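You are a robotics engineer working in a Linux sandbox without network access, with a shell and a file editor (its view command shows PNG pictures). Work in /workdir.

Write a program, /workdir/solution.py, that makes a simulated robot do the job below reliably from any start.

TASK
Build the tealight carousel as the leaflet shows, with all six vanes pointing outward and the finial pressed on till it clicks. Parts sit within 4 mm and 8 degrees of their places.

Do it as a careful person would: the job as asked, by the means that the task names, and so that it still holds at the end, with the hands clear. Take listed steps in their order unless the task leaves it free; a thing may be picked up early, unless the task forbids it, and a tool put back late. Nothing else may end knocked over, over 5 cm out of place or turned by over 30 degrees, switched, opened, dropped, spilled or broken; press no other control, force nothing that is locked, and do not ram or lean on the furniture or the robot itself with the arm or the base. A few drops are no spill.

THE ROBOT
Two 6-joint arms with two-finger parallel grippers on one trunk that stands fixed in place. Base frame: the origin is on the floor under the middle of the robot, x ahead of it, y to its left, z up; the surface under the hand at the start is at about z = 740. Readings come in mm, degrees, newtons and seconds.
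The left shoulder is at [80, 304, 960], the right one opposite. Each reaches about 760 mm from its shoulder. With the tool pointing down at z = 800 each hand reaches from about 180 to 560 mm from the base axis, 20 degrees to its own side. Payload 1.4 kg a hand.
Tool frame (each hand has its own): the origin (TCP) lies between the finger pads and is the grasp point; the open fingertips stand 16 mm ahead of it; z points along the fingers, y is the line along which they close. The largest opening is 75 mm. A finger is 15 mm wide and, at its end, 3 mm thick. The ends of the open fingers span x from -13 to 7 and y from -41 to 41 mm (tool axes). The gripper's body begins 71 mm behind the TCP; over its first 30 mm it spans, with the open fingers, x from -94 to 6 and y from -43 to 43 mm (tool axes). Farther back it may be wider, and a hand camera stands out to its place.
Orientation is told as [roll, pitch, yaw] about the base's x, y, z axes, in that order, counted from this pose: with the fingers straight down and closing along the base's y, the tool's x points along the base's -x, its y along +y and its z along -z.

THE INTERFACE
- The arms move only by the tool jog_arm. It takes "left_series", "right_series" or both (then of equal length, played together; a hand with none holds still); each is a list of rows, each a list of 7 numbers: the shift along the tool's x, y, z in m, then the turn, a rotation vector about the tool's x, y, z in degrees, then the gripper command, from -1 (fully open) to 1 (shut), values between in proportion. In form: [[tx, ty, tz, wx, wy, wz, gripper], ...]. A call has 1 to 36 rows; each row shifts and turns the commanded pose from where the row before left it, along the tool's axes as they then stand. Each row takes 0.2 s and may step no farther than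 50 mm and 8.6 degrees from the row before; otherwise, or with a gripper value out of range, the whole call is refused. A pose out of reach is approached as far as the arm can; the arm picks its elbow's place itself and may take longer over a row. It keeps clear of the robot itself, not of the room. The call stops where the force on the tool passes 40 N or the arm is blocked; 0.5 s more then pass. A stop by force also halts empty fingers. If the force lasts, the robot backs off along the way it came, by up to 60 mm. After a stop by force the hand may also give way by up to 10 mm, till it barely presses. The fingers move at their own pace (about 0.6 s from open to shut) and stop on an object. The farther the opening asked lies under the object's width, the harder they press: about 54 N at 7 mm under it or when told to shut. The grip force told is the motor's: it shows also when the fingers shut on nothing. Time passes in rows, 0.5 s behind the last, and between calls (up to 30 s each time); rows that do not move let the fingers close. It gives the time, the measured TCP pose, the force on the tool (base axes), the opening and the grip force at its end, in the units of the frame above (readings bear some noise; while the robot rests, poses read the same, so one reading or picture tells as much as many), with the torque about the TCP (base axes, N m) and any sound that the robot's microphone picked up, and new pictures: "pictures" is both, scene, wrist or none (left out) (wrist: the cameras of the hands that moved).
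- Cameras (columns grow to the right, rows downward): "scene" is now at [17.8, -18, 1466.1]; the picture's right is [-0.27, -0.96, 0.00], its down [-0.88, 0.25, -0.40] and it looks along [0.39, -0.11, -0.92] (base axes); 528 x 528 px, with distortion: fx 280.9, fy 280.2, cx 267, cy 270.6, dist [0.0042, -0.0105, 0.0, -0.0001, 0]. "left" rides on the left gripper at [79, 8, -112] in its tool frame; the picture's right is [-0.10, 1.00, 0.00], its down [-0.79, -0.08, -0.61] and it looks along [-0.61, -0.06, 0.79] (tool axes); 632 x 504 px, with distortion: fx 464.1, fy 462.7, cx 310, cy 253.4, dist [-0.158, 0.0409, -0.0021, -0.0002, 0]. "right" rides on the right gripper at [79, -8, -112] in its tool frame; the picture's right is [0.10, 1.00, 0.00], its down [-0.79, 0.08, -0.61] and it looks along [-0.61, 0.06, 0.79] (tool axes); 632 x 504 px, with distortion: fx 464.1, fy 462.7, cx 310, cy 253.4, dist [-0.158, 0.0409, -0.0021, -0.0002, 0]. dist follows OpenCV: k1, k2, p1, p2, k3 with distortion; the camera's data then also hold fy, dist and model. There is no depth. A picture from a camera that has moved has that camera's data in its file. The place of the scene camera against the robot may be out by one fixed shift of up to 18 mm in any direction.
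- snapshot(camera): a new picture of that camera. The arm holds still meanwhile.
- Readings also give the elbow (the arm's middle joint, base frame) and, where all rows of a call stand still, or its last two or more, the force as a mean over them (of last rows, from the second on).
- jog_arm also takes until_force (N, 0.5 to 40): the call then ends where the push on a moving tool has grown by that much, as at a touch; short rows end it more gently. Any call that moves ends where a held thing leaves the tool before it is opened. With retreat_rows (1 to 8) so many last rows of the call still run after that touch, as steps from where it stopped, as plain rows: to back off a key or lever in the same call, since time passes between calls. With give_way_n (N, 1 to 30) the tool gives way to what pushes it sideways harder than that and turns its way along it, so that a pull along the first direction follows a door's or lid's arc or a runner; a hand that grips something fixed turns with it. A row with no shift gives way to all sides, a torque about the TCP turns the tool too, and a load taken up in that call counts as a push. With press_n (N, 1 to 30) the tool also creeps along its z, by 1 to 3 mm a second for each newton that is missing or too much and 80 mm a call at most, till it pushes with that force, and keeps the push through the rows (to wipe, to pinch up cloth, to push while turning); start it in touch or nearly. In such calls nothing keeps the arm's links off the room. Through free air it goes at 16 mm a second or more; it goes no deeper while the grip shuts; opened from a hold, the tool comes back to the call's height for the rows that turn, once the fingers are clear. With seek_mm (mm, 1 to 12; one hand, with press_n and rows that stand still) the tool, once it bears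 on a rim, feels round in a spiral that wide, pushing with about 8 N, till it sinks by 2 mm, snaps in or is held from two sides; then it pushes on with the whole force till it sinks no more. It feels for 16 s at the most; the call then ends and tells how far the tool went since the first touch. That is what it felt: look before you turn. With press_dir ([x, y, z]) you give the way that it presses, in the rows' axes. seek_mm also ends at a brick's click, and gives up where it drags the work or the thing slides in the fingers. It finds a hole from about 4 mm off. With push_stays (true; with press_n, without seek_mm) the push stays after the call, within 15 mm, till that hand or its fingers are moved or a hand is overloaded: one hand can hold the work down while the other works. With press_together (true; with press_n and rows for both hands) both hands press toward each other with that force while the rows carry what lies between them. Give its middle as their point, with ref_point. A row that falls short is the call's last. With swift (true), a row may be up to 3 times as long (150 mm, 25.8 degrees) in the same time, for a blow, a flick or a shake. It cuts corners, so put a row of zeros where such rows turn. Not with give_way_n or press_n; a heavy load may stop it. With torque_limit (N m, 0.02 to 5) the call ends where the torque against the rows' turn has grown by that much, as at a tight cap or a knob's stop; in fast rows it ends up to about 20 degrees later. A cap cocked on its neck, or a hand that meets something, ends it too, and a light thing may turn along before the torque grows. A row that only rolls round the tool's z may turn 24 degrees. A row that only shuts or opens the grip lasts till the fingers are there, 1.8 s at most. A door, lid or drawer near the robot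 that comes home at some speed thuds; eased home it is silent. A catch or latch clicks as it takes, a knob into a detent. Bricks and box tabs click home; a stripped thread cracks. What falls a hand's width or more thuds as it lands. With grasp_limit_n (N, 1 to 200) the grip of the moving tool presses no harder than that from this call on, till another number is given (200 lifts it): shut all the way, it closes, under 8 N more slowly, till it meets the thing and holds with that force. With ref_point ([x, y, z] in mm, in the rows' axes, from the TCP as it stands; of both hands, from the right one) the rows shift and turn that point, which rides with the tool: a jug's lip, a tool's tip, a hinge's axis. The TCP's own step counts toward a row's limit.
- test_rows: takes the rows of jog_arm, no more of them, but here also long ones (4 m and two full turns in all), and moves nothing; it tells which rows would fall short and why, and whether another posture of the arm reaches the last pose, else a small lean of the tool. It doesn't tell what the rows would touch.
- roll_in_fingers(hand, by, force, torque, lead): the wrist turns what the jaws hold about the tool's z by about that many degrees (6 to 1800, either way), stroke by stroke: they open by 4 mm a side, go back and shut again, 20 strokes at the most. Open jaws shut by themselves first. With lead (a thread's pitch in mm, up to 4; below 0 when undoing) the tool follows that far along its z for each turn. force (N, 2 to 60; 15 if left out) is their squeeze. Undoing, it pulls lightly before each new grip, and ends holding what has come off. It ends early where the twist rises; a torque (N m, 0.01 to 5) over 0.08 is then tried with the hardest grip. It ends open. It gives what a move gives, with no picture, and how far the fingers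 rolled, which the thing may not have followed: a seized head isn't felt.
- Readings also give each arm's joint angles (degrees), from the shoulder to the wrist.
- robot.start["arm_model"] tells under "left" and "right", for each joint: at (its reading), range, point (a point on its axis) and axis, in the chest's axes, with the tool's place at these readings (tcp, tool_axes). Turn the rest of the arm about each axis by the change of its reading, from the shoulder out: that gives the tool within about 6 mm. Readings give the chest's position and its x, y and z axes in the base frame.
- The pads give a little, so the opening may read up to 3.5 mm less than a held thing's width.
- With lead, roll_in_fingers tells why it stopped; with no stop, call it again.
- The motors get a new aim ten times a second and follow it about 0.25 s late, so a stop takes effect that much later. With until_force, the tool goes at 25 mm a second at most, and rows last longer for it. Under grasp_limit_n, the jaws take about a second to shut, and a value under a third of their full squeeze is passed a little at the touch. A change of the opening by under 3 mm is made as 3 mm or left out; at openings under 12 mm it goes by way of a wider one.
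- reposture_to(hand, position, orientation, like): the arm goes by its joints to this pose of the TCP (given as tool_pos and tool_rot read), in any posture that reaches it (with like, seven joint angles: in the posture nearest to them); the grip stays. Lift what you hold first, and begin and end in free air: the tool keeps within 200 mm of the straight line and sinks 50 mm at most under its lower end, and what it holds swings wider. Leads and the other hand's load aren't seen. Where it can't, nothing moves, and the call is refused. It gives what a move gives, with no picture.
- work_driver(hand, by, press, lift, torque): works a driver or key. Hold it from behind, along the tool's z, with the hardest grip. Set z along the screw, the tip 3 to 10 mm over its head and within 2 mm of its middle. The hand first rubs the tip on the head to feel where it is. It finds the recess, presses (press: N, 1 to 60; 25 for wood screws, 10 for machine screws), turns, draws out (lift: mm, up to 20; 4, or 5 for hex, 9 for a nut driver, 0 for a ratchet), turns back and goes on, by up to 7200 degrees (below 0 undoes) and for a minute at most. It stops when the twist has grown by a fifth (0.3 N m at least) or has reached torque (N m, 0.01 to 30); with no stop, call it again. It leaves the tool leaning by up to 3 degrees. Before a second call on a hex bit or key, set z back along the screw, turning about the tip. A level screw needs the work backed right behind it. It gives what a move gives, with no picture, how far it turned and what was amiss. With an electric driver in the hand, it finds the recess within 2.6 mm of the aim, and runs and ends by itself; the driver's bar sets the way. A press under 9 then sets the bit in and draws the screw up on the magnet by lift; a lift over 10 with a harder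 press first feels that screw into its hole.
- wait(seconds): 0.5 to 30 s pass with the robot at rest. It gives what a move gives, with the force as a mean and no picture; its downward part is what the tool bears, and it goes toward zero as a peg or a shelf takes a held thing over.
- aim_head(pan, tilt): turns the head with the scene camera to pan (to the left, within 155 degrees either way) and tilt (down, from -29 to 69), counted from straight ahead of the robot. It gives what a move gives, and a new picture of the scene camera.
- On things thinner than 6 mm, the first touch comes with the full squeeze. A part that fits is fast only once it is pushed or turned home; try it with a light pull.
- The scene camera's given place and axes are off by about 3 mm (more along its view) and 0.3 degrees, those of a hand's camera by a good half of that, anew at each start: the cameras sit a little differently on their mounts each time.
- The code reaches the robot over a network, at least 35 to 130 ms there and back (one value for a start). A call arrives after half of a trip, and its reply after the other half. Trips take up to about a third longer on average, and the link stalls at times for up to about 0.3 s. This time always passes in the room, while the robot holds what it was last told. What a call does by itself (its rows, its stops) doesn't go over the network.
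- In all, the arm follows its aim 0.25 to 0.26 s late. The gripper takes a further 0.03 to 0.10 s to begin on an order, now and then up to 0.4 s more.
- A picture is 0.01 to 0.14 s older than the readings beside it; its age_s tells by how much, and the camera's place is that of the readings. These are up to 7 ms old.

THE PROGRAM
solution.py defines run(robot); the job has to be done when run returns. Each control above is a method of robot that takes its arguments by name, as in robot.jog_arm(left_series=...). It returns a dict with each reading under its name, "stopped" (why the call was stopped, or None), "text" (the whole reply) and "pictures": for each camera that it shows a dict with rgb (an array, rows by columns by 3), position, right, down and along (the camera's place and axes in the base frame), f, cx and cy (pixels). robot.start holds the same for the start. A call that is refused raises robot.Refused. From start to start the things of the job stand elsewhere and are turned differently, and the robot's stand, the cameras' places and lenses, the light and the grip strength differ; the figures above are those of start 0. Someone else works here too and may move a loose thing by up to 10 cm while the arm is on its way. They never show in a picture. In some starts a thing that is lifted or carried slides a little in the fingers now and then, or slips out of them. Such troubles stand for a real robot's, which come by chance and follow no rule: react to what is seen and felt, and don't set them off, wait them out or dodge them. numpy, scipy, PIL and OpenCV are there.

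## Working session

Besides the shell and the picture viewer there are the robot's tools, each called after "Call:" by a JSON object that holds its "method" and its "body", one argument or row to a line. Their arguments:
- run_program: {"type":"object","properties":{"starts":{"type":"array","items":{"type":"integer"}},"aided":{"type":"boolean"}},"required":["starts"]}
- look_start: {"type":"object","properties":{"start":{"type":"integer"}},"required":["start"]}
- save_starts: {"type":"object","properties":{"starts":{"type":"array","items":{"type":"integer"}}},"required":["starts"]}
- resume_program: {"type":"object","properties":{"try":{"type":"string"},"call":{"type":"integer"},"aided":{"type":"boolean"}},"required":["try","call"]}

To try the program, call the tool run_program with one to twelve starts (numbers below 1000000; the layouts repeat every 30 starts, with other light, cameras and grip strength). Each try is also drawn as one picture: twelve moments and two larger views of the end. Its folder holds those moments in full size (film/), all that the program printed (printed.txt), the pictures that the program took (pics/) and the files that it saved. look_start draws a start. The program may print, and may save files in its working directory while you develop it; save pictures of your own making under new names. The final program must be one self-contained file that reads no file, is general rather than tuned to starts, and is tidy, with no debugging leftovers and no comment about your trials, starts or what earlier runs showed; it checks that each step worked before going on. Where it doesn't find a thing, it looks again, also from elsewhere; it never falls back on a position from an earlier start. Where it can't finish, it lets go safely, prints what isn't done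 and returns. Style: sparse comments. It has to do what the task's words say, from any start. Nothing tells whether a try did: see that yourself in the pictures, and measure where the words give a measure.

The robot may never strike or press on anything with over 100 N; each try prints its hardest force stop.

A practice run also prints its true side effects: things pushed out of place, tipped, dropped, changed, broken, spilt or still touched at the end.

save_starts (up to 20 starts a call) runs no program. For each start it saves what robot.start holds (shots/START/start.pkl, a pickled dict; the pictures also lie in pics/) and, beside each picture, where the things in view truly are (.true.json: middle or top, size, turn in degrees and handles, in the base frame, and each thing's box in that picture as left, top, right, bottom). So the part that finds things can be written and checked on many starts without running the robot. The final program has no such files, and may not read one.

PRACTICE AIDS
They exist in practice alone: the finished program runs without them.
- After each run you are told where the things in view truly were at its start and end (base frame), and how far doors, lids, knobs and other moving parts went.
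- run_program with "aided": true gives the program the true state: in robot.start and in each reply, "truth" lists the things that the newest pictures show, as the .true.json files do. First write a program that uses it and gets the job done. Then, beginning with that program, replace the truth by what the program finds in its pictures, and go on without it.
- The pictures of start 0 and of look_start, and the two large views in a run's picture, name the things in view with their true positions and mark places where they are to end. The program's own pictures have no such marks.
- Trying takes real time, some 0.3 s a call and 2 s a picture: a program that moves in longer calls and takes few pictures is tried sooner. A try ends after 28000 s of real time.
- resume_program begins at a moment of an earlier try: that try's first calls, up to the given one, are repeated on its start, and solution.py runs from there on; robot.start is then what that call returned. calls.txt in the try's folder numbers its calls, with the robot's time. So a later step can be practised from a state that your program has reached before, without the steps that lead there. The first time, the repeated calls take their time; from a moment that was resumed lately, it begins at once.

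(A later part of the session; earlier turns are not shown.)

```bash
cd /workdir; wc -l src/*.py; cat src/bench.py
```

```text
   211 src/arm.py
   413 src/bench.py
   738 src/job.py
   154 src/kin.py
     9 src/main.py
   105 src/paths.py
   189 src/shapes.py
   399 src/vision.py
  2218 total
class Part:
    """A part on the bench, in a hand or in its seat: its pose is kept against whatever carries it."""

    def __init__(self, kind, T, fallen=False):
        self.kind, self.shape = kind, kind.shape
        self.holder = kind.holder.shape if kind.holder and not fallen else None
        self.attach(None, T, fallen)

    def attach(self, parent, local, fallen=False):
        self.parent, self.home, self.fallen = parent, local[:3, 3], fallen
        self.local = self.rest = local

    @property
    def pose(self):
        return self.local if self.parent is None else self.parent.pose @ self.local

    @property
    def seated(self):
        return isinstance(self.parent, Part)

    @property
    def held(self):
        return isinstance(self.parent, Arm)

    @property
    def loose(self):
        return self.parent is None and self.kind.slack is not None

    @property
    def depth(self):
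        return 1 + self.parent.depth if self.seated else 0

    @property
    def wobbly(self):
        """Whether the part stands in the frame, which leans as a whole at the least touch."""
        return self.seated and self.kind is not TEALIGHT

    @property
    def askew(self):
        """Whether a seated part sits high or aslant."""
        return self.local[2, 3] - self.home[2] > 2.3 or tilt(self.local) > 6.5

    @property
    def leeway(self):
        """How far the part may have got from its place once it was touched, in mm and degrees; in a hand, z is plumb."""
        if self.held:
            return 0.5, 0.6, 4, 1.8, 6, 3.5
        if self.fallen:
            return 8, 8, 8, 7, 7, 10
        return self.kind.slack if self.seated else (7, 7, 0.6, 1.5, 1.5, 10)

    @property
    def play(self):
        """How far it may be from its place otherwise."""
        if self.held:
            return 0.2, 0.15, 0.5, 0.4, 0.9, 0.4
        if self.seated:
            return np.maximum(0.2 * np.array(self.kind.slack), 0.25)
        return (1.5,) * 6 if self.fallen else (1.5, 1.5, 0.4, self.kind.sway, self.kind.sway, 1.5)

    def guesses(self):
        """Other poses, against its carrier, that the part may have taken."""
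        if self.held:
            slid = [shift(*-drop * self.parent.pose[2, :3]) @ self.local for drop in (7, 14, 21)]
            return slid + [pose(ry(angle)) @ self.local for angle in (-12, 12, -24, 24)]
        if self.seated and self.kind in (TURNTABLE, HUB):
            return [self.local @ spin(way * angle) for angle in range(20, 181 if self.kind is HUB else 61, 20) for way in (1, -1)]
        return [self.local @ shift(z=height) for height in (5, 10)] if self.seated else []

    def moved(self, local, aside):
        """Takes a measured pose, and expects it next time as far as the part is free to move; a hand's own camera,
        without a view from aside, can't tell how far away its load is."""
        free = self.held | (np.array(self.leeway) >= 2)
        if aside or not self.held or np.abs(twist(inv(self.rest) @ local) * [1, 1, 1, 60, 60, 60]).max() > 2:
            self.rest = nudged(self.rest, free * twist(inv(self.rest) @ local))
        self.local = local


class Bench:
    """What is known of the parts and the hands, kept up to date from the hand cameras."""

    def __init__(self, arms):
        self.arms = arms
        self.parts, self.sightings = [], []
        self.height, self.lost_at, self.dropped = 745.0, None, set()
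        self.axes, self.extent = np.eye(4), np.array([(0, -900, 0), (900, 900, 0)])

    def all(self, kind):
        return [part for part in self.parts if part.kind is kind]

    def frame_parts(self):
        return [part for part in self.parts if part.seated and part.kind in FRAME]

    def missing(self):
        return [kind for kind in KINDS if len(self.all(kind)) < kind.count]

    def part_from_holder(self, part):
        """Makes a part's holder a thing of its own, which stays where it is."""
        if part.holder:
            part.holder = None
            self.parts.append(Part(part.kind.holder, shift(*part.pose[:3, 3]) @ spin(heading(part.pose))))

    def lose(self, part):
        self.lost_at = part.pose[:3, 3]
        self.parts.remove(part)
        if part.fallen or not part.loose:
            self.dropped.add(part.kind)
        if part.held:
            part.parent.held = None

    def solids(self, but=()):
        return [(part.pose, shape) for part in self.parts for shape in (part.shape, part.holder) if shape and part not in but]

    def hidden(self, arm, hand, points):
        """Which points are out of sight from one arm's camera with the hand at this pose."""
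        other, eye = arm.partner, apply(hand, arm.mount[:3, 3])
        bodies = self.solids() + [(hand, hand_shape(WIDE_OPEN, arm.side)), (other.pose, hand_shape(other.opening, other.side))]
        return np.any([shape.hides(apply(inv(T), eye), apply(inv(T), points)) for T, shape in bodies], axis=0)

    def headroom(self, points):
        """The gap to the bench and the robot's trunk; beside the parts counts as cluttered, behind them as walled."""
        x, y, _ = np.moveaxis(apply(inv(self.axes), points), -1, 0)
        low, high = self.extent
        aside = np.maximum(low[1] - y, y - high[1])
        above = points[..., 2] - self.height
        return np.min([above, np.maximum(70 - aside, above - 120), high[0] + 65 - x, trunk_gap(points) - 6], axis=0)

    def measure_area(self):
        self.axes = spin(wrap(heading(self.all(BASE)[0].pose), 180))
        points = np.vstack([apply(inv(self.axes) @ part.pose, part.kind.sparse) for part in self.parts])
        self.extent = points.min(0), points.max(0)

    def regauge(self, arm):
        """Notes where a hand has found itself, then shifts and turns the map to suit all such readings."""
        self.sightings.append((arm.read, arm.pose))
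        read, seen = np.array(self.sightings).transpose(1, 0, 2, 3)
        a, b = ((T[:, :3, 3] - T[:, :3, 3].mean(0)) @ [1, 1j, 0] for T in (read, seen))
        turns = np.radians([heading(r @ inv(s)) for r, s in self.sightings])
        R = rz(np.angle(np.sum(a * b.conj() + 130 ** 2 * np.exp(1j * turns)), deg=True))
        G = pose(R, read[:, :3, 3].mean(0) - R @ seen[:, :3, 3].mean(0))
        self.sightings = [(r, G @ s) for r, s in self.sightings]
        self.height += G[2, 3]
        for part in self.parts:
            part.local, part.rest = G @ part.local, G @ part.rest
        for other in self.arms:
            if other.seen_at is not None:
                other.settle(G @ other.pose)

    def model(self, pictures, spreads, astray=()):
        fit = Fit()
        for arm in self.arms:
            fit.add(arm, arm.pose, spread=(7, 7, 7, 2.5, 2.5, 2.5) if arm in astray else arm.doubt() if arm in pictures else None)
            fit.block(arm, hand_shape(arm.opening, arm.side), 1.0 if arm in pictures else 6.0)
        for arm, picture in pictures.items():
            fit.view(picture, arm, arm.mount)
        for part in sorted(self.parts, key=lambda part: part.depth):
            spread = spreads.get(part, part.play)
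            fit.add(part, part.pose, part.shape, spread, part.parent, part.rest)
            if part.held:
                fit.ties.pop()
                x, _, z = -part.parent.pose[2, :3]
                pinch = pose(ry(math.degrees(math.atan2(x, z))), (0, 0, 8))
                fit.tie(part.parent, part, inv(part.rest) @ pinch, spread, pinch)
            if part.holder:
                fit.block(part, part.holder, -0.1)
        for beam in (part for part in self.all(BEAM) if part.seated):
            for rod in (part for part in self.all(POST) + self.all(TURNTABLE) if part.seated):
                hole = inv(beam.pose) @ rod.pose @ shift(z=BEAM_HEIGHT)
                hole[:3, 3] = 0, POST_SPAN * round(hole[1, 3] / POST_SPAN), 0
                fit.tie(rod, beam, hole, (0.5, 0.5, 1, 90, 90, 90), shift(z=BEAM_HEIGHT))
        return fit

    def look(self, arms, unsure=(), focus=(), pictures=None):
        """Locates hands and parts in fresh pictures; the unsure parts may have moved, those in focus must be found."""
        pictures = pictures or {arm: arm.picture() for arm in arms}
        wanted = [part for part in self.parts if part.held or part in focus or part in unsure]
        fits = [self.locate(pictures, unsure)]
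        amiss = [part for part in wanted if self.missed(fits[0], part, 0.72)]
        astray = self.astray(fits[0])
        if amiss or astray:
            unsure = [*unsure, *amiss, *self.frame_parts()]
            fits.append(self.locate(pictures, unsure, astray))
            if len(pictures) > 1:
                fits.append(self.locate(pictures, unsure, astray, late=[arm for arm in pictures if arm.held]))
            fits.append(self.relocate(max(fits, key=Fit.merit), pictures, unsure))
        merits = [fit.merit() for fit in fits]
        merits[0] += 5 + 0.02 * abs(merits[0])
        fit = fits[np.argmax(merits)]
        for arm in self.arms:
            if arm.held and (self.missed(fit, arm.held, 0.6 if len(pictures) > 1 else 0.72) or arm in self.astray(fit, 0.5)):
                fit = self.guess(fit, pictures, arm.held, unsure)
        self.absorb(fit)
        capped = self.all(POST) if any(beam.seated for beam in self.all(BEAM)) else []
        for part in sorted(wanted, key=lambda part: -part.depth):
            if not part.held and part not in capped and self.missed(fit, part, 0.6):
                fit = self.absorb(self.guess(fit, pictures, part))
        return fit

    def relocate(self, fit, pictures, unsure):
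        """Starts afresh from where a fit has left the hands that are still astray, as long as that helps."""
        errors = {arm: (arm.offsets, arm.error) for arm in pictures}
        while self.astray(fit, 0.75):
            for arm in pictures:
                arm.settle(fit.poses[arm])
            other = self.locate(pictures, unsure, self.astray(fit, 0.75))
            if other.merit() < fit.merit() + 10:
                break
            fit = other
        for arm, error in errors.items():
            arm.offsets, arm.error = error
        return fit

    def guess(self, fit, pictures, part, unsure=()):
        """Tries other poses for a part that a fit has missed, and returns the best fit."""
        best = part.local
        for local in part.guesses():
            self.repose(part, local)
            other = self.locate(pictures, [part, *unsure])
            gain, noise = other.merit() - fit.merit(), 8 + 0.03 * abs(fit.merit())
            if gain > noise or (gain > -noise and other.merit(part) > fit.merit(part) + 6 + 0.05 * fit.match(part)[1]):
                fit, best = other, local
        self.repose(part, best)
        return fit

    def repose(self, part, local):
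        """Changes a part's pose; only the hub takes its riders along."""
        change = inv(part.local) @ local
        part.local, part.rest = local, part.rest @ change
        for rider in self.parts:
            if rider.parent is part and part.kind is TURNTABLE:
                rider.local, rider.rest = inv(change) @ rider.local, inv(change) @ rider.rest

    def locate(self, pictures, unsure, astray=(), late=()):
        """Fits the hands to the steady parts, then the other parts; the late hands are placed by their load first."""
        fit = self.model(pictures, {part: part.leeway for part in unsure}, astray)
        frame = self.frame_parts()
        groups = [[part for part in self.parts if part.wobbly]] if any(part in frame for part in unsure) else []
        groups += [[part] for part in self.parts if part.held or (part in unsure and part not in frame)]
        standing = [part for part in self.parts if not part.held]
        known = [part for part in standing if not any(part in group for group in groups)]
        fit.muted = [(view, part) for view in fit.views if view[1] in late for part in standing]
        for view in fit.views:
            if view[1].doubt()[3] > 0.25 or view[1] in astray:
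                fit.search(known, [view])
        for group in groups:
            fit.solve((3, 2.5), known).search(group)
            known = known + group
        if fit.muted:
            fit.solve()
            fit.muted = []
            fit.search(standing, [view for view in fit.views if view[1] in late])
        return fit.solve()

    def absorb(self, fit):
        sighted = [arm for arm in self.arms if self.sighted(fit, arm)]
        for arm in self.arms:
            if arm in sighted or (arm.partner in sighted and arm.held and self.found(fit, arm.held)):
                arm.settle(fit.poses[arm])
                arm.seen_at = arm.q
        found = [part for part in self.parts if self.found(fit, part) and (sighted or part.held)]
        for part in self.parts:
            if part in found or (part in self.frame_parts() and any(other.wobbly for other in found)):
                local = fit.poses[part] if part.parent is None else inv(fit.poses[part.parent]) @ fit.poses[part]
                aside = [hits for (k, name), (hits, _) in fit.scores.items() if name is part and fit.views[k][1] is not part.parent]
                part.moved(local, sum(aside) > 10)
        return fit

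    @staticmethod
    def sighting(fit, arm):
        """The share of the standing parts' edges that an arm's camera has found, and their number."""
        scores = [score for (k, part), score in fit.scores.items() if fit.views[k][1] is arm and not part.held]
        hits, count = np.sum([(0, 0)] + scores, axis=0)
        return hits / max(count, 1), count

    def astray(self, fit, least=0.65):
        """The arms whose pictures disagree with the map."""
        return [arm for _, arm, _ in fit.views if self.sighting(fit, arm)[0] < least and self.sighting(fit, arm)[1] > 30]

    def sighted(self, fit, arm):
        share, count = self.sighting(fit, arm)
        return share > 0.55 and share * count > 35

    @staticmethod
    def found(fit, part):
        share, count = fit.match(part)
        return share > 0.55 and count > 12 and fit.firmness(part) > 0.22

    @staticmethod
    def missed(fit, part, least=0.4):
        share, count = fit.match(part)
        return count > 20 and (share < least or fit.firmness(part) < 0.4 * least)

    def discover(self, arm, picture, kinds=KINDS):
        """Adds the missing parts that a picture shows."""
        for kind in kinds:
            if kind not in self.missing() or MISTAKEN_FOR.get(kind) in self.missing() or (kind is not BASE and not self.parts):
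                continue
            fallen = kind in self.dropped
            parts = [Part(kind, T, fallen) for rest in (kind.rests if fallen else kind.rests[:1])
                     for T in self.propose(arm, picture, kind.paint, kind.count, *rest) if self.vacant(kind, T)]
            if fallen:
                parts.sort(key=lambda part: -self.trial(arm, picture, part).merit(part))
            for part in parts:
                if kind in self.missing() and self.vacant(kind, part.pose):
                    self.confirm(arm, picture, part)

    def refind(self, fit):
        """Looks in the same pictures for the loose parts that a fit has missed."""
        for picture, arm, _ in fit.views:
            for part in [part for part in self.parts if part.loose and self.missed(fit, part, 0.3) and self.sighted(fit, arm)]:
                self.part_from_holder(part)
                self.parts.remove(part)
                self.discover(arm, picture, [part.kind])
                if part.kind in self.missing():
                    self.parts.append(part)

    def vacant(self, kind, T, overlap=0.15):
        pts = apply(T, kind.skin[::1 + len(kind.skin) // 150])
        others = [part for part in self.parts if part.kind is not kind.holder and not part.held]
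        return self.headroom(pts.mean(0) + [0, 0, 30]) > 0 and all(np.mean(part.shape.distances(apply(inv(part.pose), pts)).min(0) < 3) <= overlap for part in others)

    def open_pixels(self, arm, picture):
        """Where the picture shows neither a hand nor a known part."""
        back = inv(arm.pose @ arm.mount)
        bodies = self.solids() + [(other.pose, hand_shape(other.opening, other.side)) for other in self.arms]
        covered = np.max([picture.silhouette(back @ T, shape) for T, shape in bodies], axis=0)
        covered[int(0.83 * picture.height):] = 1
        return cv2.dilate(covered, np.ones((5, 5), np.uint8)) == 0

    def propose(self, arm, picture, paint, count, rest, period, probes):
        """Poses on the bench at which a part's paints would explain the picture, best first."""
        camera, shares, clear = arm.pose @ arm.mount, picture.paint_shares(), self.open_pixels(arm, picture)
        random = np.random.default_rng(0)
        probes = {own: [pts + [0, 0, self.height] for pts in pair] for own, pair in probes.items()}

        def score(places):
            turn = np.exp(1j * places[:, 2:])
            total, seen = 0, 0
            for own, pair in probes.items():
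                for pts, sign in zip(pair, (1, -1)):
                    flat = (pts[:, 0] + 1j * pts[:, 1]) * turn + places[:, :1] + 1j * places[:, 1:2]
                    uv, ok = picture.project(apply(inv(camera), np.stack([flat.real, flat.imag, pts[:, 2] + 0 * flat.real], -1)))
                    u, v = np.int32(uv.round() * ok[..., None]).transpose(2, 0, 1)
                    ok &= clear[v, u]
                    total = total + sign * ((shares[own][v, u] * ok).sum(1) + (sign < 0) * 2) / (ok.sum(1) + 3)
                    seen = seen + ok.mean(1)
            return total / len(probes) * np.clip(seen / len(probes) / 1.4, 0, 1)

        by_mat = cv2.blur(shares[MAT], (61, 61)) > 0.15
        v, u = np.nonzero((shares[paint] > 0.6) & clear & by_mat)
        if len(u) < 25:
            return []
        pick = random.integers(len(u), size=3000)
        rays = picture.rays(np.c_[u[pick], v[pick]]) @ camera[:3, :3].T
        anchors = probes[paint][0][random.integers(len(probes[paint][0]), size=len(pick))]
        hits = camera[:3, 3] + rays * ((anchors[:, 2] - camera[2, 3]) / np.minimum(rays[:, 2], -0.05))[:, None]
        turns = random.uniform(0, math.radians(period), len(pick))
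        flat = hits[:, 0] + 1j * hits[:, 1] - (anchors[:, 0] + 1j * anchors[:, 1]) * np.exp(1j * turns)
        places = np.c_[flat.real, flat.imag, turns]
        size = np.linalg.norm(probes[paint][0][:, :2], axis=1).max()
        for step in (8, 5, 3, 2, 1, 0):
            scores = score(places)
            order, best = np.argsort(-scores), []
            while len(order) and len(best) < (count + 4) * (4 if step > 4 else 1):
                best.append(order[0])
                apart = places[order] - places[order[0]]
                apart[:, 2] = 0.8 * size * wrap(apart[:, 2], math.radians(period or 1))
                order = order[np.linalg.norm(apart, axis=1) > (12 if step > 4 else 25)]
            leaders, scores = places[best], scores[best]
            jitter = random.normal(size=(1200, 3)) * step * np.array([1, 1, (period > 0) * 1.5 / size])
            places = np.vstack([leaders, leaders[random.integers(len(leaders), size=1200)] + jitter])
        return [pose(rz(math.degrees(turn)), (x, y, self.height)) @ rest for (x, y, turn), s in zip(leaders, scores) if s > 0.3]

    def trial(self, arm, picture, part):
        """Fits a proposed part to a picture, along with the known ones."""
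        if len(self.all(part.kind.holder)) + sum(other.holder is part.holder for other in self.parts) >= part.kind.count:
            part.holder = None
        spread = part.leeway if part.fallen else (8, 8, 0.5 if self.parts else 8, part.kind.sway, part.kind.sway, 7)
        self.parts.append(part)
        fit = self.model({arm: picture}, {part: spread})
        self.parts.pop()
        fit.tie(part, arm, inv(arm.pose) @ part.pose, (9, 9, 9, 9, 9, 9))
        fit.solve((2.5, 2), self.parts).search([part])
        fit.ties.pop()
        return fit.solve((5, 4, 3, 2.5, 2, 1.5))

    def confirm(self, arm, picture, part):
        """Keeps a proposed part if its edges and paints are there."""
        fit = self.trial(arm, picture, part)
        share, count = fit.match(part)
        back = inv(fit.camera(fit.views[0])) @ fit.poses[part]
        paint = part.kind.paint
        pixels = (picture.silhouette(back, part.shape, paint) > 0)
        shown = pixels & self.open_pixels(arm, picture)
        painted = picture.paint_shares()[paint][shown].sum() / max(shown.sum(), 1)
        good = self.found(fit, part) and fit.firmness(part) > 0.4 and min(painted, shown.sum() / (pixels.sum() + 1)) > 0.55
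        self.note(part, share, count, fit.firmness(part), painted, shown.sum() / max(pixels.sum(), 1), good)
        if good:
            if not self.parts:
                self.height = part.rest[2, 3] = fit.poses[part][2, 3]
            self.parts.append(part)
            self.absorb(fit)
            if part.fallen:
                self.ground(part, arm.eye)

    def ground(self, part, eye):
        """Brings a part that seems sunk in the bench nearer along the line of sight."""
        sight = eye - part.pose[:3, 3]
        sunk = max(self.height - apply(part.pose, part.kind.skin)[:, 2].min(), 0)
        part.local = part.rest = shift(*sight * sunk / sight[2]) @ part.local

    def note(self, *args):
        pass
```

```bash
cd /workdir; cat src/arm.py src/paths.py src/main.py
```

```text
# How far the command has to lead each joint, rising and falling, before the joint follows.
LEAD_UP = np.array([0.42, 1.15, 0.62, 0.9, 0.7, 0.85])
LEAD_DOWN = np.array([0.42, 1.6, 1.1, 0.9, 0.7, 0.85])
# Millimetres that a degree of each joint is worth at the hand.
LEVER = np.array([7.0, 7.0, 6.0, 4.5, 4.0, 3.0])
STIFFNESS = np.array([80, 80, 80, 10, 10, 10])  # N m per radian
WIDE_OPEN = 75.0


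class Trouble(Exception):
    pass


def lead(way):
    return (LEAD_UP - LEAD_DOWN) / 2 + way * (LEAD_UP + LEAD_DOWN) / 2


class Arm:
    """One arm: its readings, the command that it trails, and how far off its camera has found the readings."""

    def __init__(self, robot, side):
        self.robot, self.side = robot, side
        self.chain = Chain(robot.start, side)
        self.aim = self.chain.ik(self.chain.home)
        self.grip = -1.0
        self.held = self.partner = None
        self.snapped, self.way = False, np.ones(6)
        self.offsets, self.error, self.seen_at = np.zeros(6), np.eye(4), None
        self.take(robot.start)
        self.calibrate(Picture(robot.start["pictures"][side]))

    def take(self, reply):
        self.read = read_pose(reply, self.side)
        self.q = self.chain.ik(self.read)
        self.opening = float(reply[self.side + "_opening"])
        self.force = np.array(reply[self.side + "_wrist_force"], float)  # dev

    def calibrate(self, picture):
        """Places the camera on the hand by the outline of the fingers."""
        self.mount = inv(self.read) @ picture.read
        fit = Fit()
        fit.add("hand", np.eye(4), hand_shape(self.opening, self.side))
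        fit.shapes["hand"].balls = np.zeros((0, 4))
        fit.add("camera", self.mount, spread=(1.6, 1.6, 1.6, 0.17, 0.17, 0.17))
        fit.view(picture, "camera", np.eye(4))
        if fit.search().solve().match("hand")[0] > 0.65:
            self.mount = fit.poses["camera"]

    @property
    def pose(self):
        return self.hand(self.q)

    def hand(self, q):
        """Where the hand truly is at these joint readings."""
        return self.chain.fk(q + self.offsets) @ self.error

    def settle(self, T):
        """Takes the hand's true pose, and lays its offset from the readings on the joints as far as that is plausible."""
        weights = np.repeat([0.33, 80], 3)
        moved = inv(self.read) @ self.chain.fk(self.q + np.eye(6))
        J = np.array([twist(step) * weights for step in moved]).T
        self.offsets = np.linalg.solve(J.T @ J + np.diag([0.25] * 3 + [0.11] * 3), J.T @ (twist(inv(self.read) @ T) * weights))
        self.error = inv(self.chain.fk(self.q + self.offsets)) @ T

    @property
    def eye(self):
        return apply(self.pose, self.mount[:3, 3])

    def doubt(self):
        moved = 100 if self.seen_at is None else np.abs(self.q - self.seen_at).max()
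        return [min(0.6 + 0.15 * moved, 5)] * 3 + [min(0.2 + 0.05 * moved, 3 if self.seen_at is None else 1.3)] * 3

    def joints_for(self, T):
        return self.chain.ik(T @ inv(self.error)) - self.offsets

    def camera_gap(self, q):
        """How much nearer to its trunk the robot would let the camera come, for each posture."""
        return trunk_gap((self.chain.frames(q)[0] @ self.mount)[:, :3, 3]) - 50

    def load(self):
        """Points of the held part in the tool frame."""
        return None if self.held is None else apply(self.held.local, self.held.kind.sparse)

    def balls(self, q, opening=None, load=None):
        """Centres and radii of balls that fill forearm, hand and load, for each posture."""
        T, joints = self.chain.frames(q + self.offsets)
        T = T @ self.error
        own = hand_balls(self.opening if opening is None else opening)
        if load is not None:
            own = np.vstack([own, np.c_[load, np.ones(len(load))]])
        along = np.linspace(0, 1, 6)[:, None]
        links = np.concatenate([joints[:, 1:2] + along * (joints[:, 2:3] - joints[:, 1:2]), joints[:, 3:]], 1)
        centres = own[:, :3] @ T[:, :3, :3].transpose(0, 2, 1) + T[:, None, :3, 3]
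        return np.concatenate([links, centres], 1), np.r_[np.full(7, 46.0), own[:, 3]]

    def send(self, aims, **options):
        """Commands a series of postures, one to a row."""
        rows = []
        for aim in np.clip(aims, self.chain.low + 0.5, self.chain.high - 0.5):
            step = twist(inv(self.chain.fk(self.aim)) @ self.chain.fk(aim))
            count = int(max(np.linalg.norm(step[:3]) / 44, np.linalg.norm(step[3:]) / 0.135)) + 1
            stations = self.chain.fk(np.linspace(self.aim, aim, count + 1))
            steps = [twist(inv(a) @ b) for a, b in zip(stations, stations[1:])]
            rows += [[*map(float, s[:3] / 1000), *map(float, np.degrees(s[3:])), self.grip] for s in steps]
            self.aim = np.array(aim)
        for first in range(0, len(rows), 36):
            reply = self.robot.jog_arm(**{self.side + "_series": rows[first:first + 36]}, **options)
            for arm in (self, self.partner):
                arm.take(reply)
            self.snapped |= "heard" in reply["text"] and ("snap" in reply["text"] or "click" in reply["text"])
            if reply["stopped"] or "out of reach" in reply["text"]:
                self.aim = self.q + lead(0)
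                raise Trouble(f"the {self.side} arm was stopped: {reply['stopped'] or 'out of reach'}")
            if self.held and not self.holds(self.held):
                raise Trouble(f"the {self.held.kind.name} has left the fingers")

    def holds(self, part):
        return self.opening > GRIPS[part.kind].width - 5.5

    def leading(self, path, pace):
        """Aims along a path of postures at so many mm a row, each joint led by its friction."""
        aims = []
        for a, b in zip(path, path[1:]):
            length = np.linalg.norm((b - a) * LEVER)
            way = np.clip((b - a) / 0.3, -1, 1)
            if not aims:
                aims.append(a + lead(0.7 * way))
            count = int(length / pace + (1 if length < 2 * pace else 2))
            share = np.arange(1, count + 1) / count
            share = share if count < 4 else share - 0.12 * np.sin(2 * np.pi * share)
            aims += [a + s * (b - a) + lead(way) for s in share]
        return aims

    def rest_at(self, aims, goal):
        """Plays the aims, then takes the lead off so that the joints don't creep on."""
        self.send(aims + [aims[-1], goal + lead(0)])

    def follow(self, path, pace=30.0, free=True):
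        path = np.vstack([self.q, path])
        self.rest_at(self.leading(path, pace), path[-1])
        if free:
            self.resync(0.7 * (np.abs(path[-1] - path[-2]) > 1.5))

    def resync(self, trust):
        """Corrects the tracked command by where the joints have come to rest in free air."""
        ahead = self.aim - self.q
        ahead += trust * (lead(0) - ahead)
        self.aim = self.q + np.clip(ahead, -LEAD_DOWN - 0.15, LEAD_UP + 0.15)

    def line(self, T, pace=12.0, free=True):
        """Moves the hand straight to a pose."""
        start = self.pose
        step = np.r_[T[:3, 3] - start[:3, 3], rotvec(start[:3, :3].T @ T[:3, :3])]
        count = int(np.linalg.norm(step[:3]) / 25) + 1
        poses = [pose(start[:3, :3] @ rot(s * step[3:]), start[:3, 3] + s * step[:3]) for s in np.arange(1, count + 1) / count]
        self.follow(self.joints_for(np.array(poses)), pace, free)

    def approach(self, T, back, point=(0, 0, 0), again=False, beyond=0.0):
        """Backs off and ramps slowly to a pose or a share beyond; all joints slide, so each trails by a repeatable way."""
        goal, top = self.joints_for(np.array([T, back]))
        if self.chain.margin(goal) < -2:
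            raise Trouble(f"the {self.side} arm can't reach so far")
        ways = self.way[None] if again else 1 - 2 * (np.arange(64)[:, None] >> np.arange(6) & 1)
        ways = np.where((goal - top) * ways > (-0.8 if again else -0.4), ways, -ways)
        starts = goal - ways * np.maximum((goal - top) * ways, 1.0)
        strays = (self.hand(starts) @ np.r_[point, 1])[:, :3] - apply(back, point)
        best = np.argmin(np.linalg.norm(strays, axis=1) - strays[:, 2])
        start, self.way = starts[best], ways[best]
        top = np.where((goal - top) * self.way < 0.4, goal, top)
        goal = goal + beyond * (goal - top)
        aims = self.leading([self.q, top], 10) + [start + lead(-self.way)] * 2
        aims += [q + lead(self.way) for q in (*np.linspace(start, top, 3), *np.linspace(top, goal, 9)[1:])]
        self.rest_at(aims, goal)

    def reach(self, T, back, tolerance, point=(0, 0, 0), tries=4):
        """Brings a point of the hand to its place, approaching afresh until it is near enough; tells if the way is free."""
        for attempt in range(tries):
            self.approach(T, back, point, attempt > 0)
            miss = apply(T, point) - apply(self.pose, point)
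            self.note('reach', miss)
            if attempt and miss[2] < -4.5:
                return False
            self.resync(0.6 if attempt else 0.9)
            if np.linalg.norm(miss) < tolerance:
                break
        return True

    def press(self, point, forces):
        """Pushes straight down with a point of the hand, harder and harder until something snaps home."""
        start = self.q.copy()
        for force in forces:
            heights = (self.chain.fk(self.q + np.r_[np.zeros((1, 6)), 0.01 * np.eye(6)]) @ np.r_[point, 1])[:, 2]
            levers = (heights[1:] - heights[0]) / math.radians(0.01) / 1000
            aim = start + lead(0) - np.degrees(force * levers / STIFFNESS)
            self.send([*np.linspace(self.aim, aim, 4)[1:], aim, aim])
            self.note('press', force, self.force, self.q - start)
            if self.snapped:
                break
        self.send(np.linspace(self.aim, start + lead(0), 5)[1:])
        return self.snapped

    def note(self, *args):
        pass

    def fingers(self, opening, **options):
        self.grip = float(np.clip(1 - 2 * opening / WIDE_OPEN, -1, 1))
        self.send([self.aim] * 2, **options)

    def picture(self):
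        reply = self.robot.snapshot(camera=self.side)
        return Picture(reply["pictures"][self.side])
TRAVEL_GAPS = np.array([30, 18, 14])  # to the parts, the room and the other arm
ARM_GAP = 38.0  # kept between the two arms on top of any other gap


class Room:
    """The free space of one arm among the parts, the bench and the other arm."""

    def __init__(self, bench, arm, ignore=(), alone=False, ahead=()):
        """Ahead are postures that the other arm is about to take."""
        self.arm, self.bench = arm, bench
        solids = bench.solids(but=(arm.held, *ignore)) + [(part.pose, part.holder) for part in ignore if part.holder]
        skins = [apply(T, shape.skin) for T, shape in solids]
        self.tree = cKDTree(np.vstack(skins + [np.zeros(3)]), leafsize=32, balanced_tree=False)
        centres, radii = arm.partner.balls(np.array([arm.partner.q, *ahead]))
        self.others = None if alone else (centres.reshape(-1, 3), np.tile(radii, len(centres)))

    def gaps(self, q, opening=None, load=None):
        """For each posture, the least gaps to the parts, to the room and to the other arm."""
        centres, radii = self.arm.balls(q, opening, load)
        joints = self.arm.chain.frames(q)[1]
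        parts = self.tree.query(centres, distance_upper_bound=85)[0] - radii
        room = np.minimum(self.bench.headroom(centres), np.linalg.norm(centres - joints[:, :1], axis=2) - 62) - radii
        other = np.full(len(centres), np.inf) if self.others is None else self.apart(centres, radii)
        return np.c_[parts.min(1), np.minimum(room.min(1), self.arm.camera_gap(q)), other]

    def clearance(self, q, opening=None, load=None):
        return self.gaps(q, opening, load).min(1)

    def apart(self, centres, radii):
        gaps = (cdist(centres.reshape(-1, 3), self.others[0]) - self.others[1]).min(1)
        return (gaps.reshape(len(centres), -1) - radii).min(1) - ARM_GAP

    def route(self, goal):
        """A path of postures to the goal that keeps clear of everything, or None."""
        arm, load = self.arm, self.arm.load()
        ends = np.array([arm.q, goal])
        spare = self.gaps(ends, load=load)
        if spare[1].min() < 0:
            return None

        def free(q):
            away = cdist(q * LEVER, ends * LEVER)
            needed = (spare - 2 + away[..., None] * [0.22, 0.1, 0.1] / spread).min(1)
            return (self.gaps(q, load=load) >= np.minimum(needed, TRAVEL_GAPS)).all(1)

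        def between(a, b):
            q = np.linspace(a, b, int(np.linalg.norm((b - a) * LEVER) / 14) + 3)
            return free(q[1::4]).all() and free(q).all()

        random = np.random.default_rng(0)
        for spread in (1, 2, 3):
            if between(*ends):
                return [goal]
            nodes = arm.chain.fk(ends[0] + np.clip(random.uniform(-0.4, 1.4, (500, 1)), 0, 1) * (ends[1] - ends[0]))
            nodes[:, :3, 3] += (random.normal(0, 35, (500, 3)) + [0, 0, 50]) * spread * random.uniform(0.2, 1.3, (500, 1))
            nodes[:, :3, :3] = Rotation.from_rotvec(random.normal(0, 0.08 * spread, (500, 3))).as_matrix() @ nodes[:, :3, :3]
            ways_out = [shift(z=up) @ T @ shift(z=-back) for T in arm.chain.fk(ends) for up in (0, 50, 110) for back in (20, 60)]
            nodes = arm.chain.ik(np.concatenate([ways_out, nodes]))
            nodes = nodes[arm.chain.margin(nodes) > 3]
            nodes = np.vstack([ends, nodes[free(nodes)][:70]])
            costs = cdist(nodes * LEVER, nodes * LEVER) + 60
            costs[0, 1] = costs[1, 0] = 0
            known = set()
            for _ in range(250):
                before = dijkstra(costs, indices=1, return_predecessors=True)[1]
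                if before[0] < 0:
                    break
                path = [0]
                while path[-1] != 1:
                    path.append(before[path[-1]])
                for a, b in zip(path, path[1:]):
                    if (a, b) not in known and not between(nodes[a], nodes[b]):
                        costs[a, b] = costs[b, a] = 0
                        break
                    known.add((a, b))
                else:
                    return nodes[path[1:]]
        return None

    def viewpoint(self, points, beside=None, distances=(220, 270, 340, 420), best_dip=28):
        """A posture from which the camera sees the points and the base, if need be from another side than the eye beside."""
        arm, focus = self.arm, points.mean(0)
        poses, costs = [], []
        for bearing, dip in itertools.product(range(-180, 180, 10), (12, 20, 28, 36, 46, 58)):
            sight = rz(bearing) @ ry(dip) @ [1, 0, 0]
            apart = 1 if beside is None else np.linalg.norm(np.cross(sight, unit(focus - beside)))
            for distance, above in itertools.product(distances, (-5, 4, 14)):
                hand = pointing(bearing, 52 - dip + above)
                hand[:3, 3] = focus - distance * sight - apply(hand, arm.mount[:3, 3])
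                poses.append(hand)
                costs.append(distance / 10 + 70 * (1 - apart) + abs(dip - best_dip) * best_dip / 112)
        poses = np.array(poses)
        q, cameras = arm.joints_for(poses), poses @ arm.mount
        costs = np.array(costs) - 0.4 * np.minimum(arm.chain.margin(q), 15) + 0.05 * np.abs(q[:, 5])
        for wanted, weight in [(points, 80)] + [(apply(base.pose, base.kind.sparse[::20]), 20) for base in self.bench.all(BASE)]:
            x, y, z = np.moveaxis((wanted - cameras[:, None, :3, 3]) @ cameras[:, :3, :3], -1, 0)
            costs += weight * np.mean((np.abs(x) > 0.66 * z) | (np.abs(y + 0.1 * z) > 0.44 * z), axis=1)
        order = [k for k in np.argsort(costs) if arm.chain.margin(q[k]) > 4][:240]
        best, least = None, np.inf
        for k in np.array(order, int)[(self.gaps(q[order], WIDE_OPEN) > TRAVEL_GAPS + 5).all(1)] if order else []:
            if costs[k] < least:
                cost = costs[k] + 60 * np.mean(self.bench.hidden(arm, poses[k], points))
                if cost < least:
                    best, least = q[k], cost
        return best
def run(robot):
    job = Job(robot)
    try:
        job.build()
    except Exception as error:
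        print("Stopped:", error)
    job.finish()
    undone = job.undone()
    print("Not done: " + "; ".join(undone) if undone else "The carousel is built.")
```

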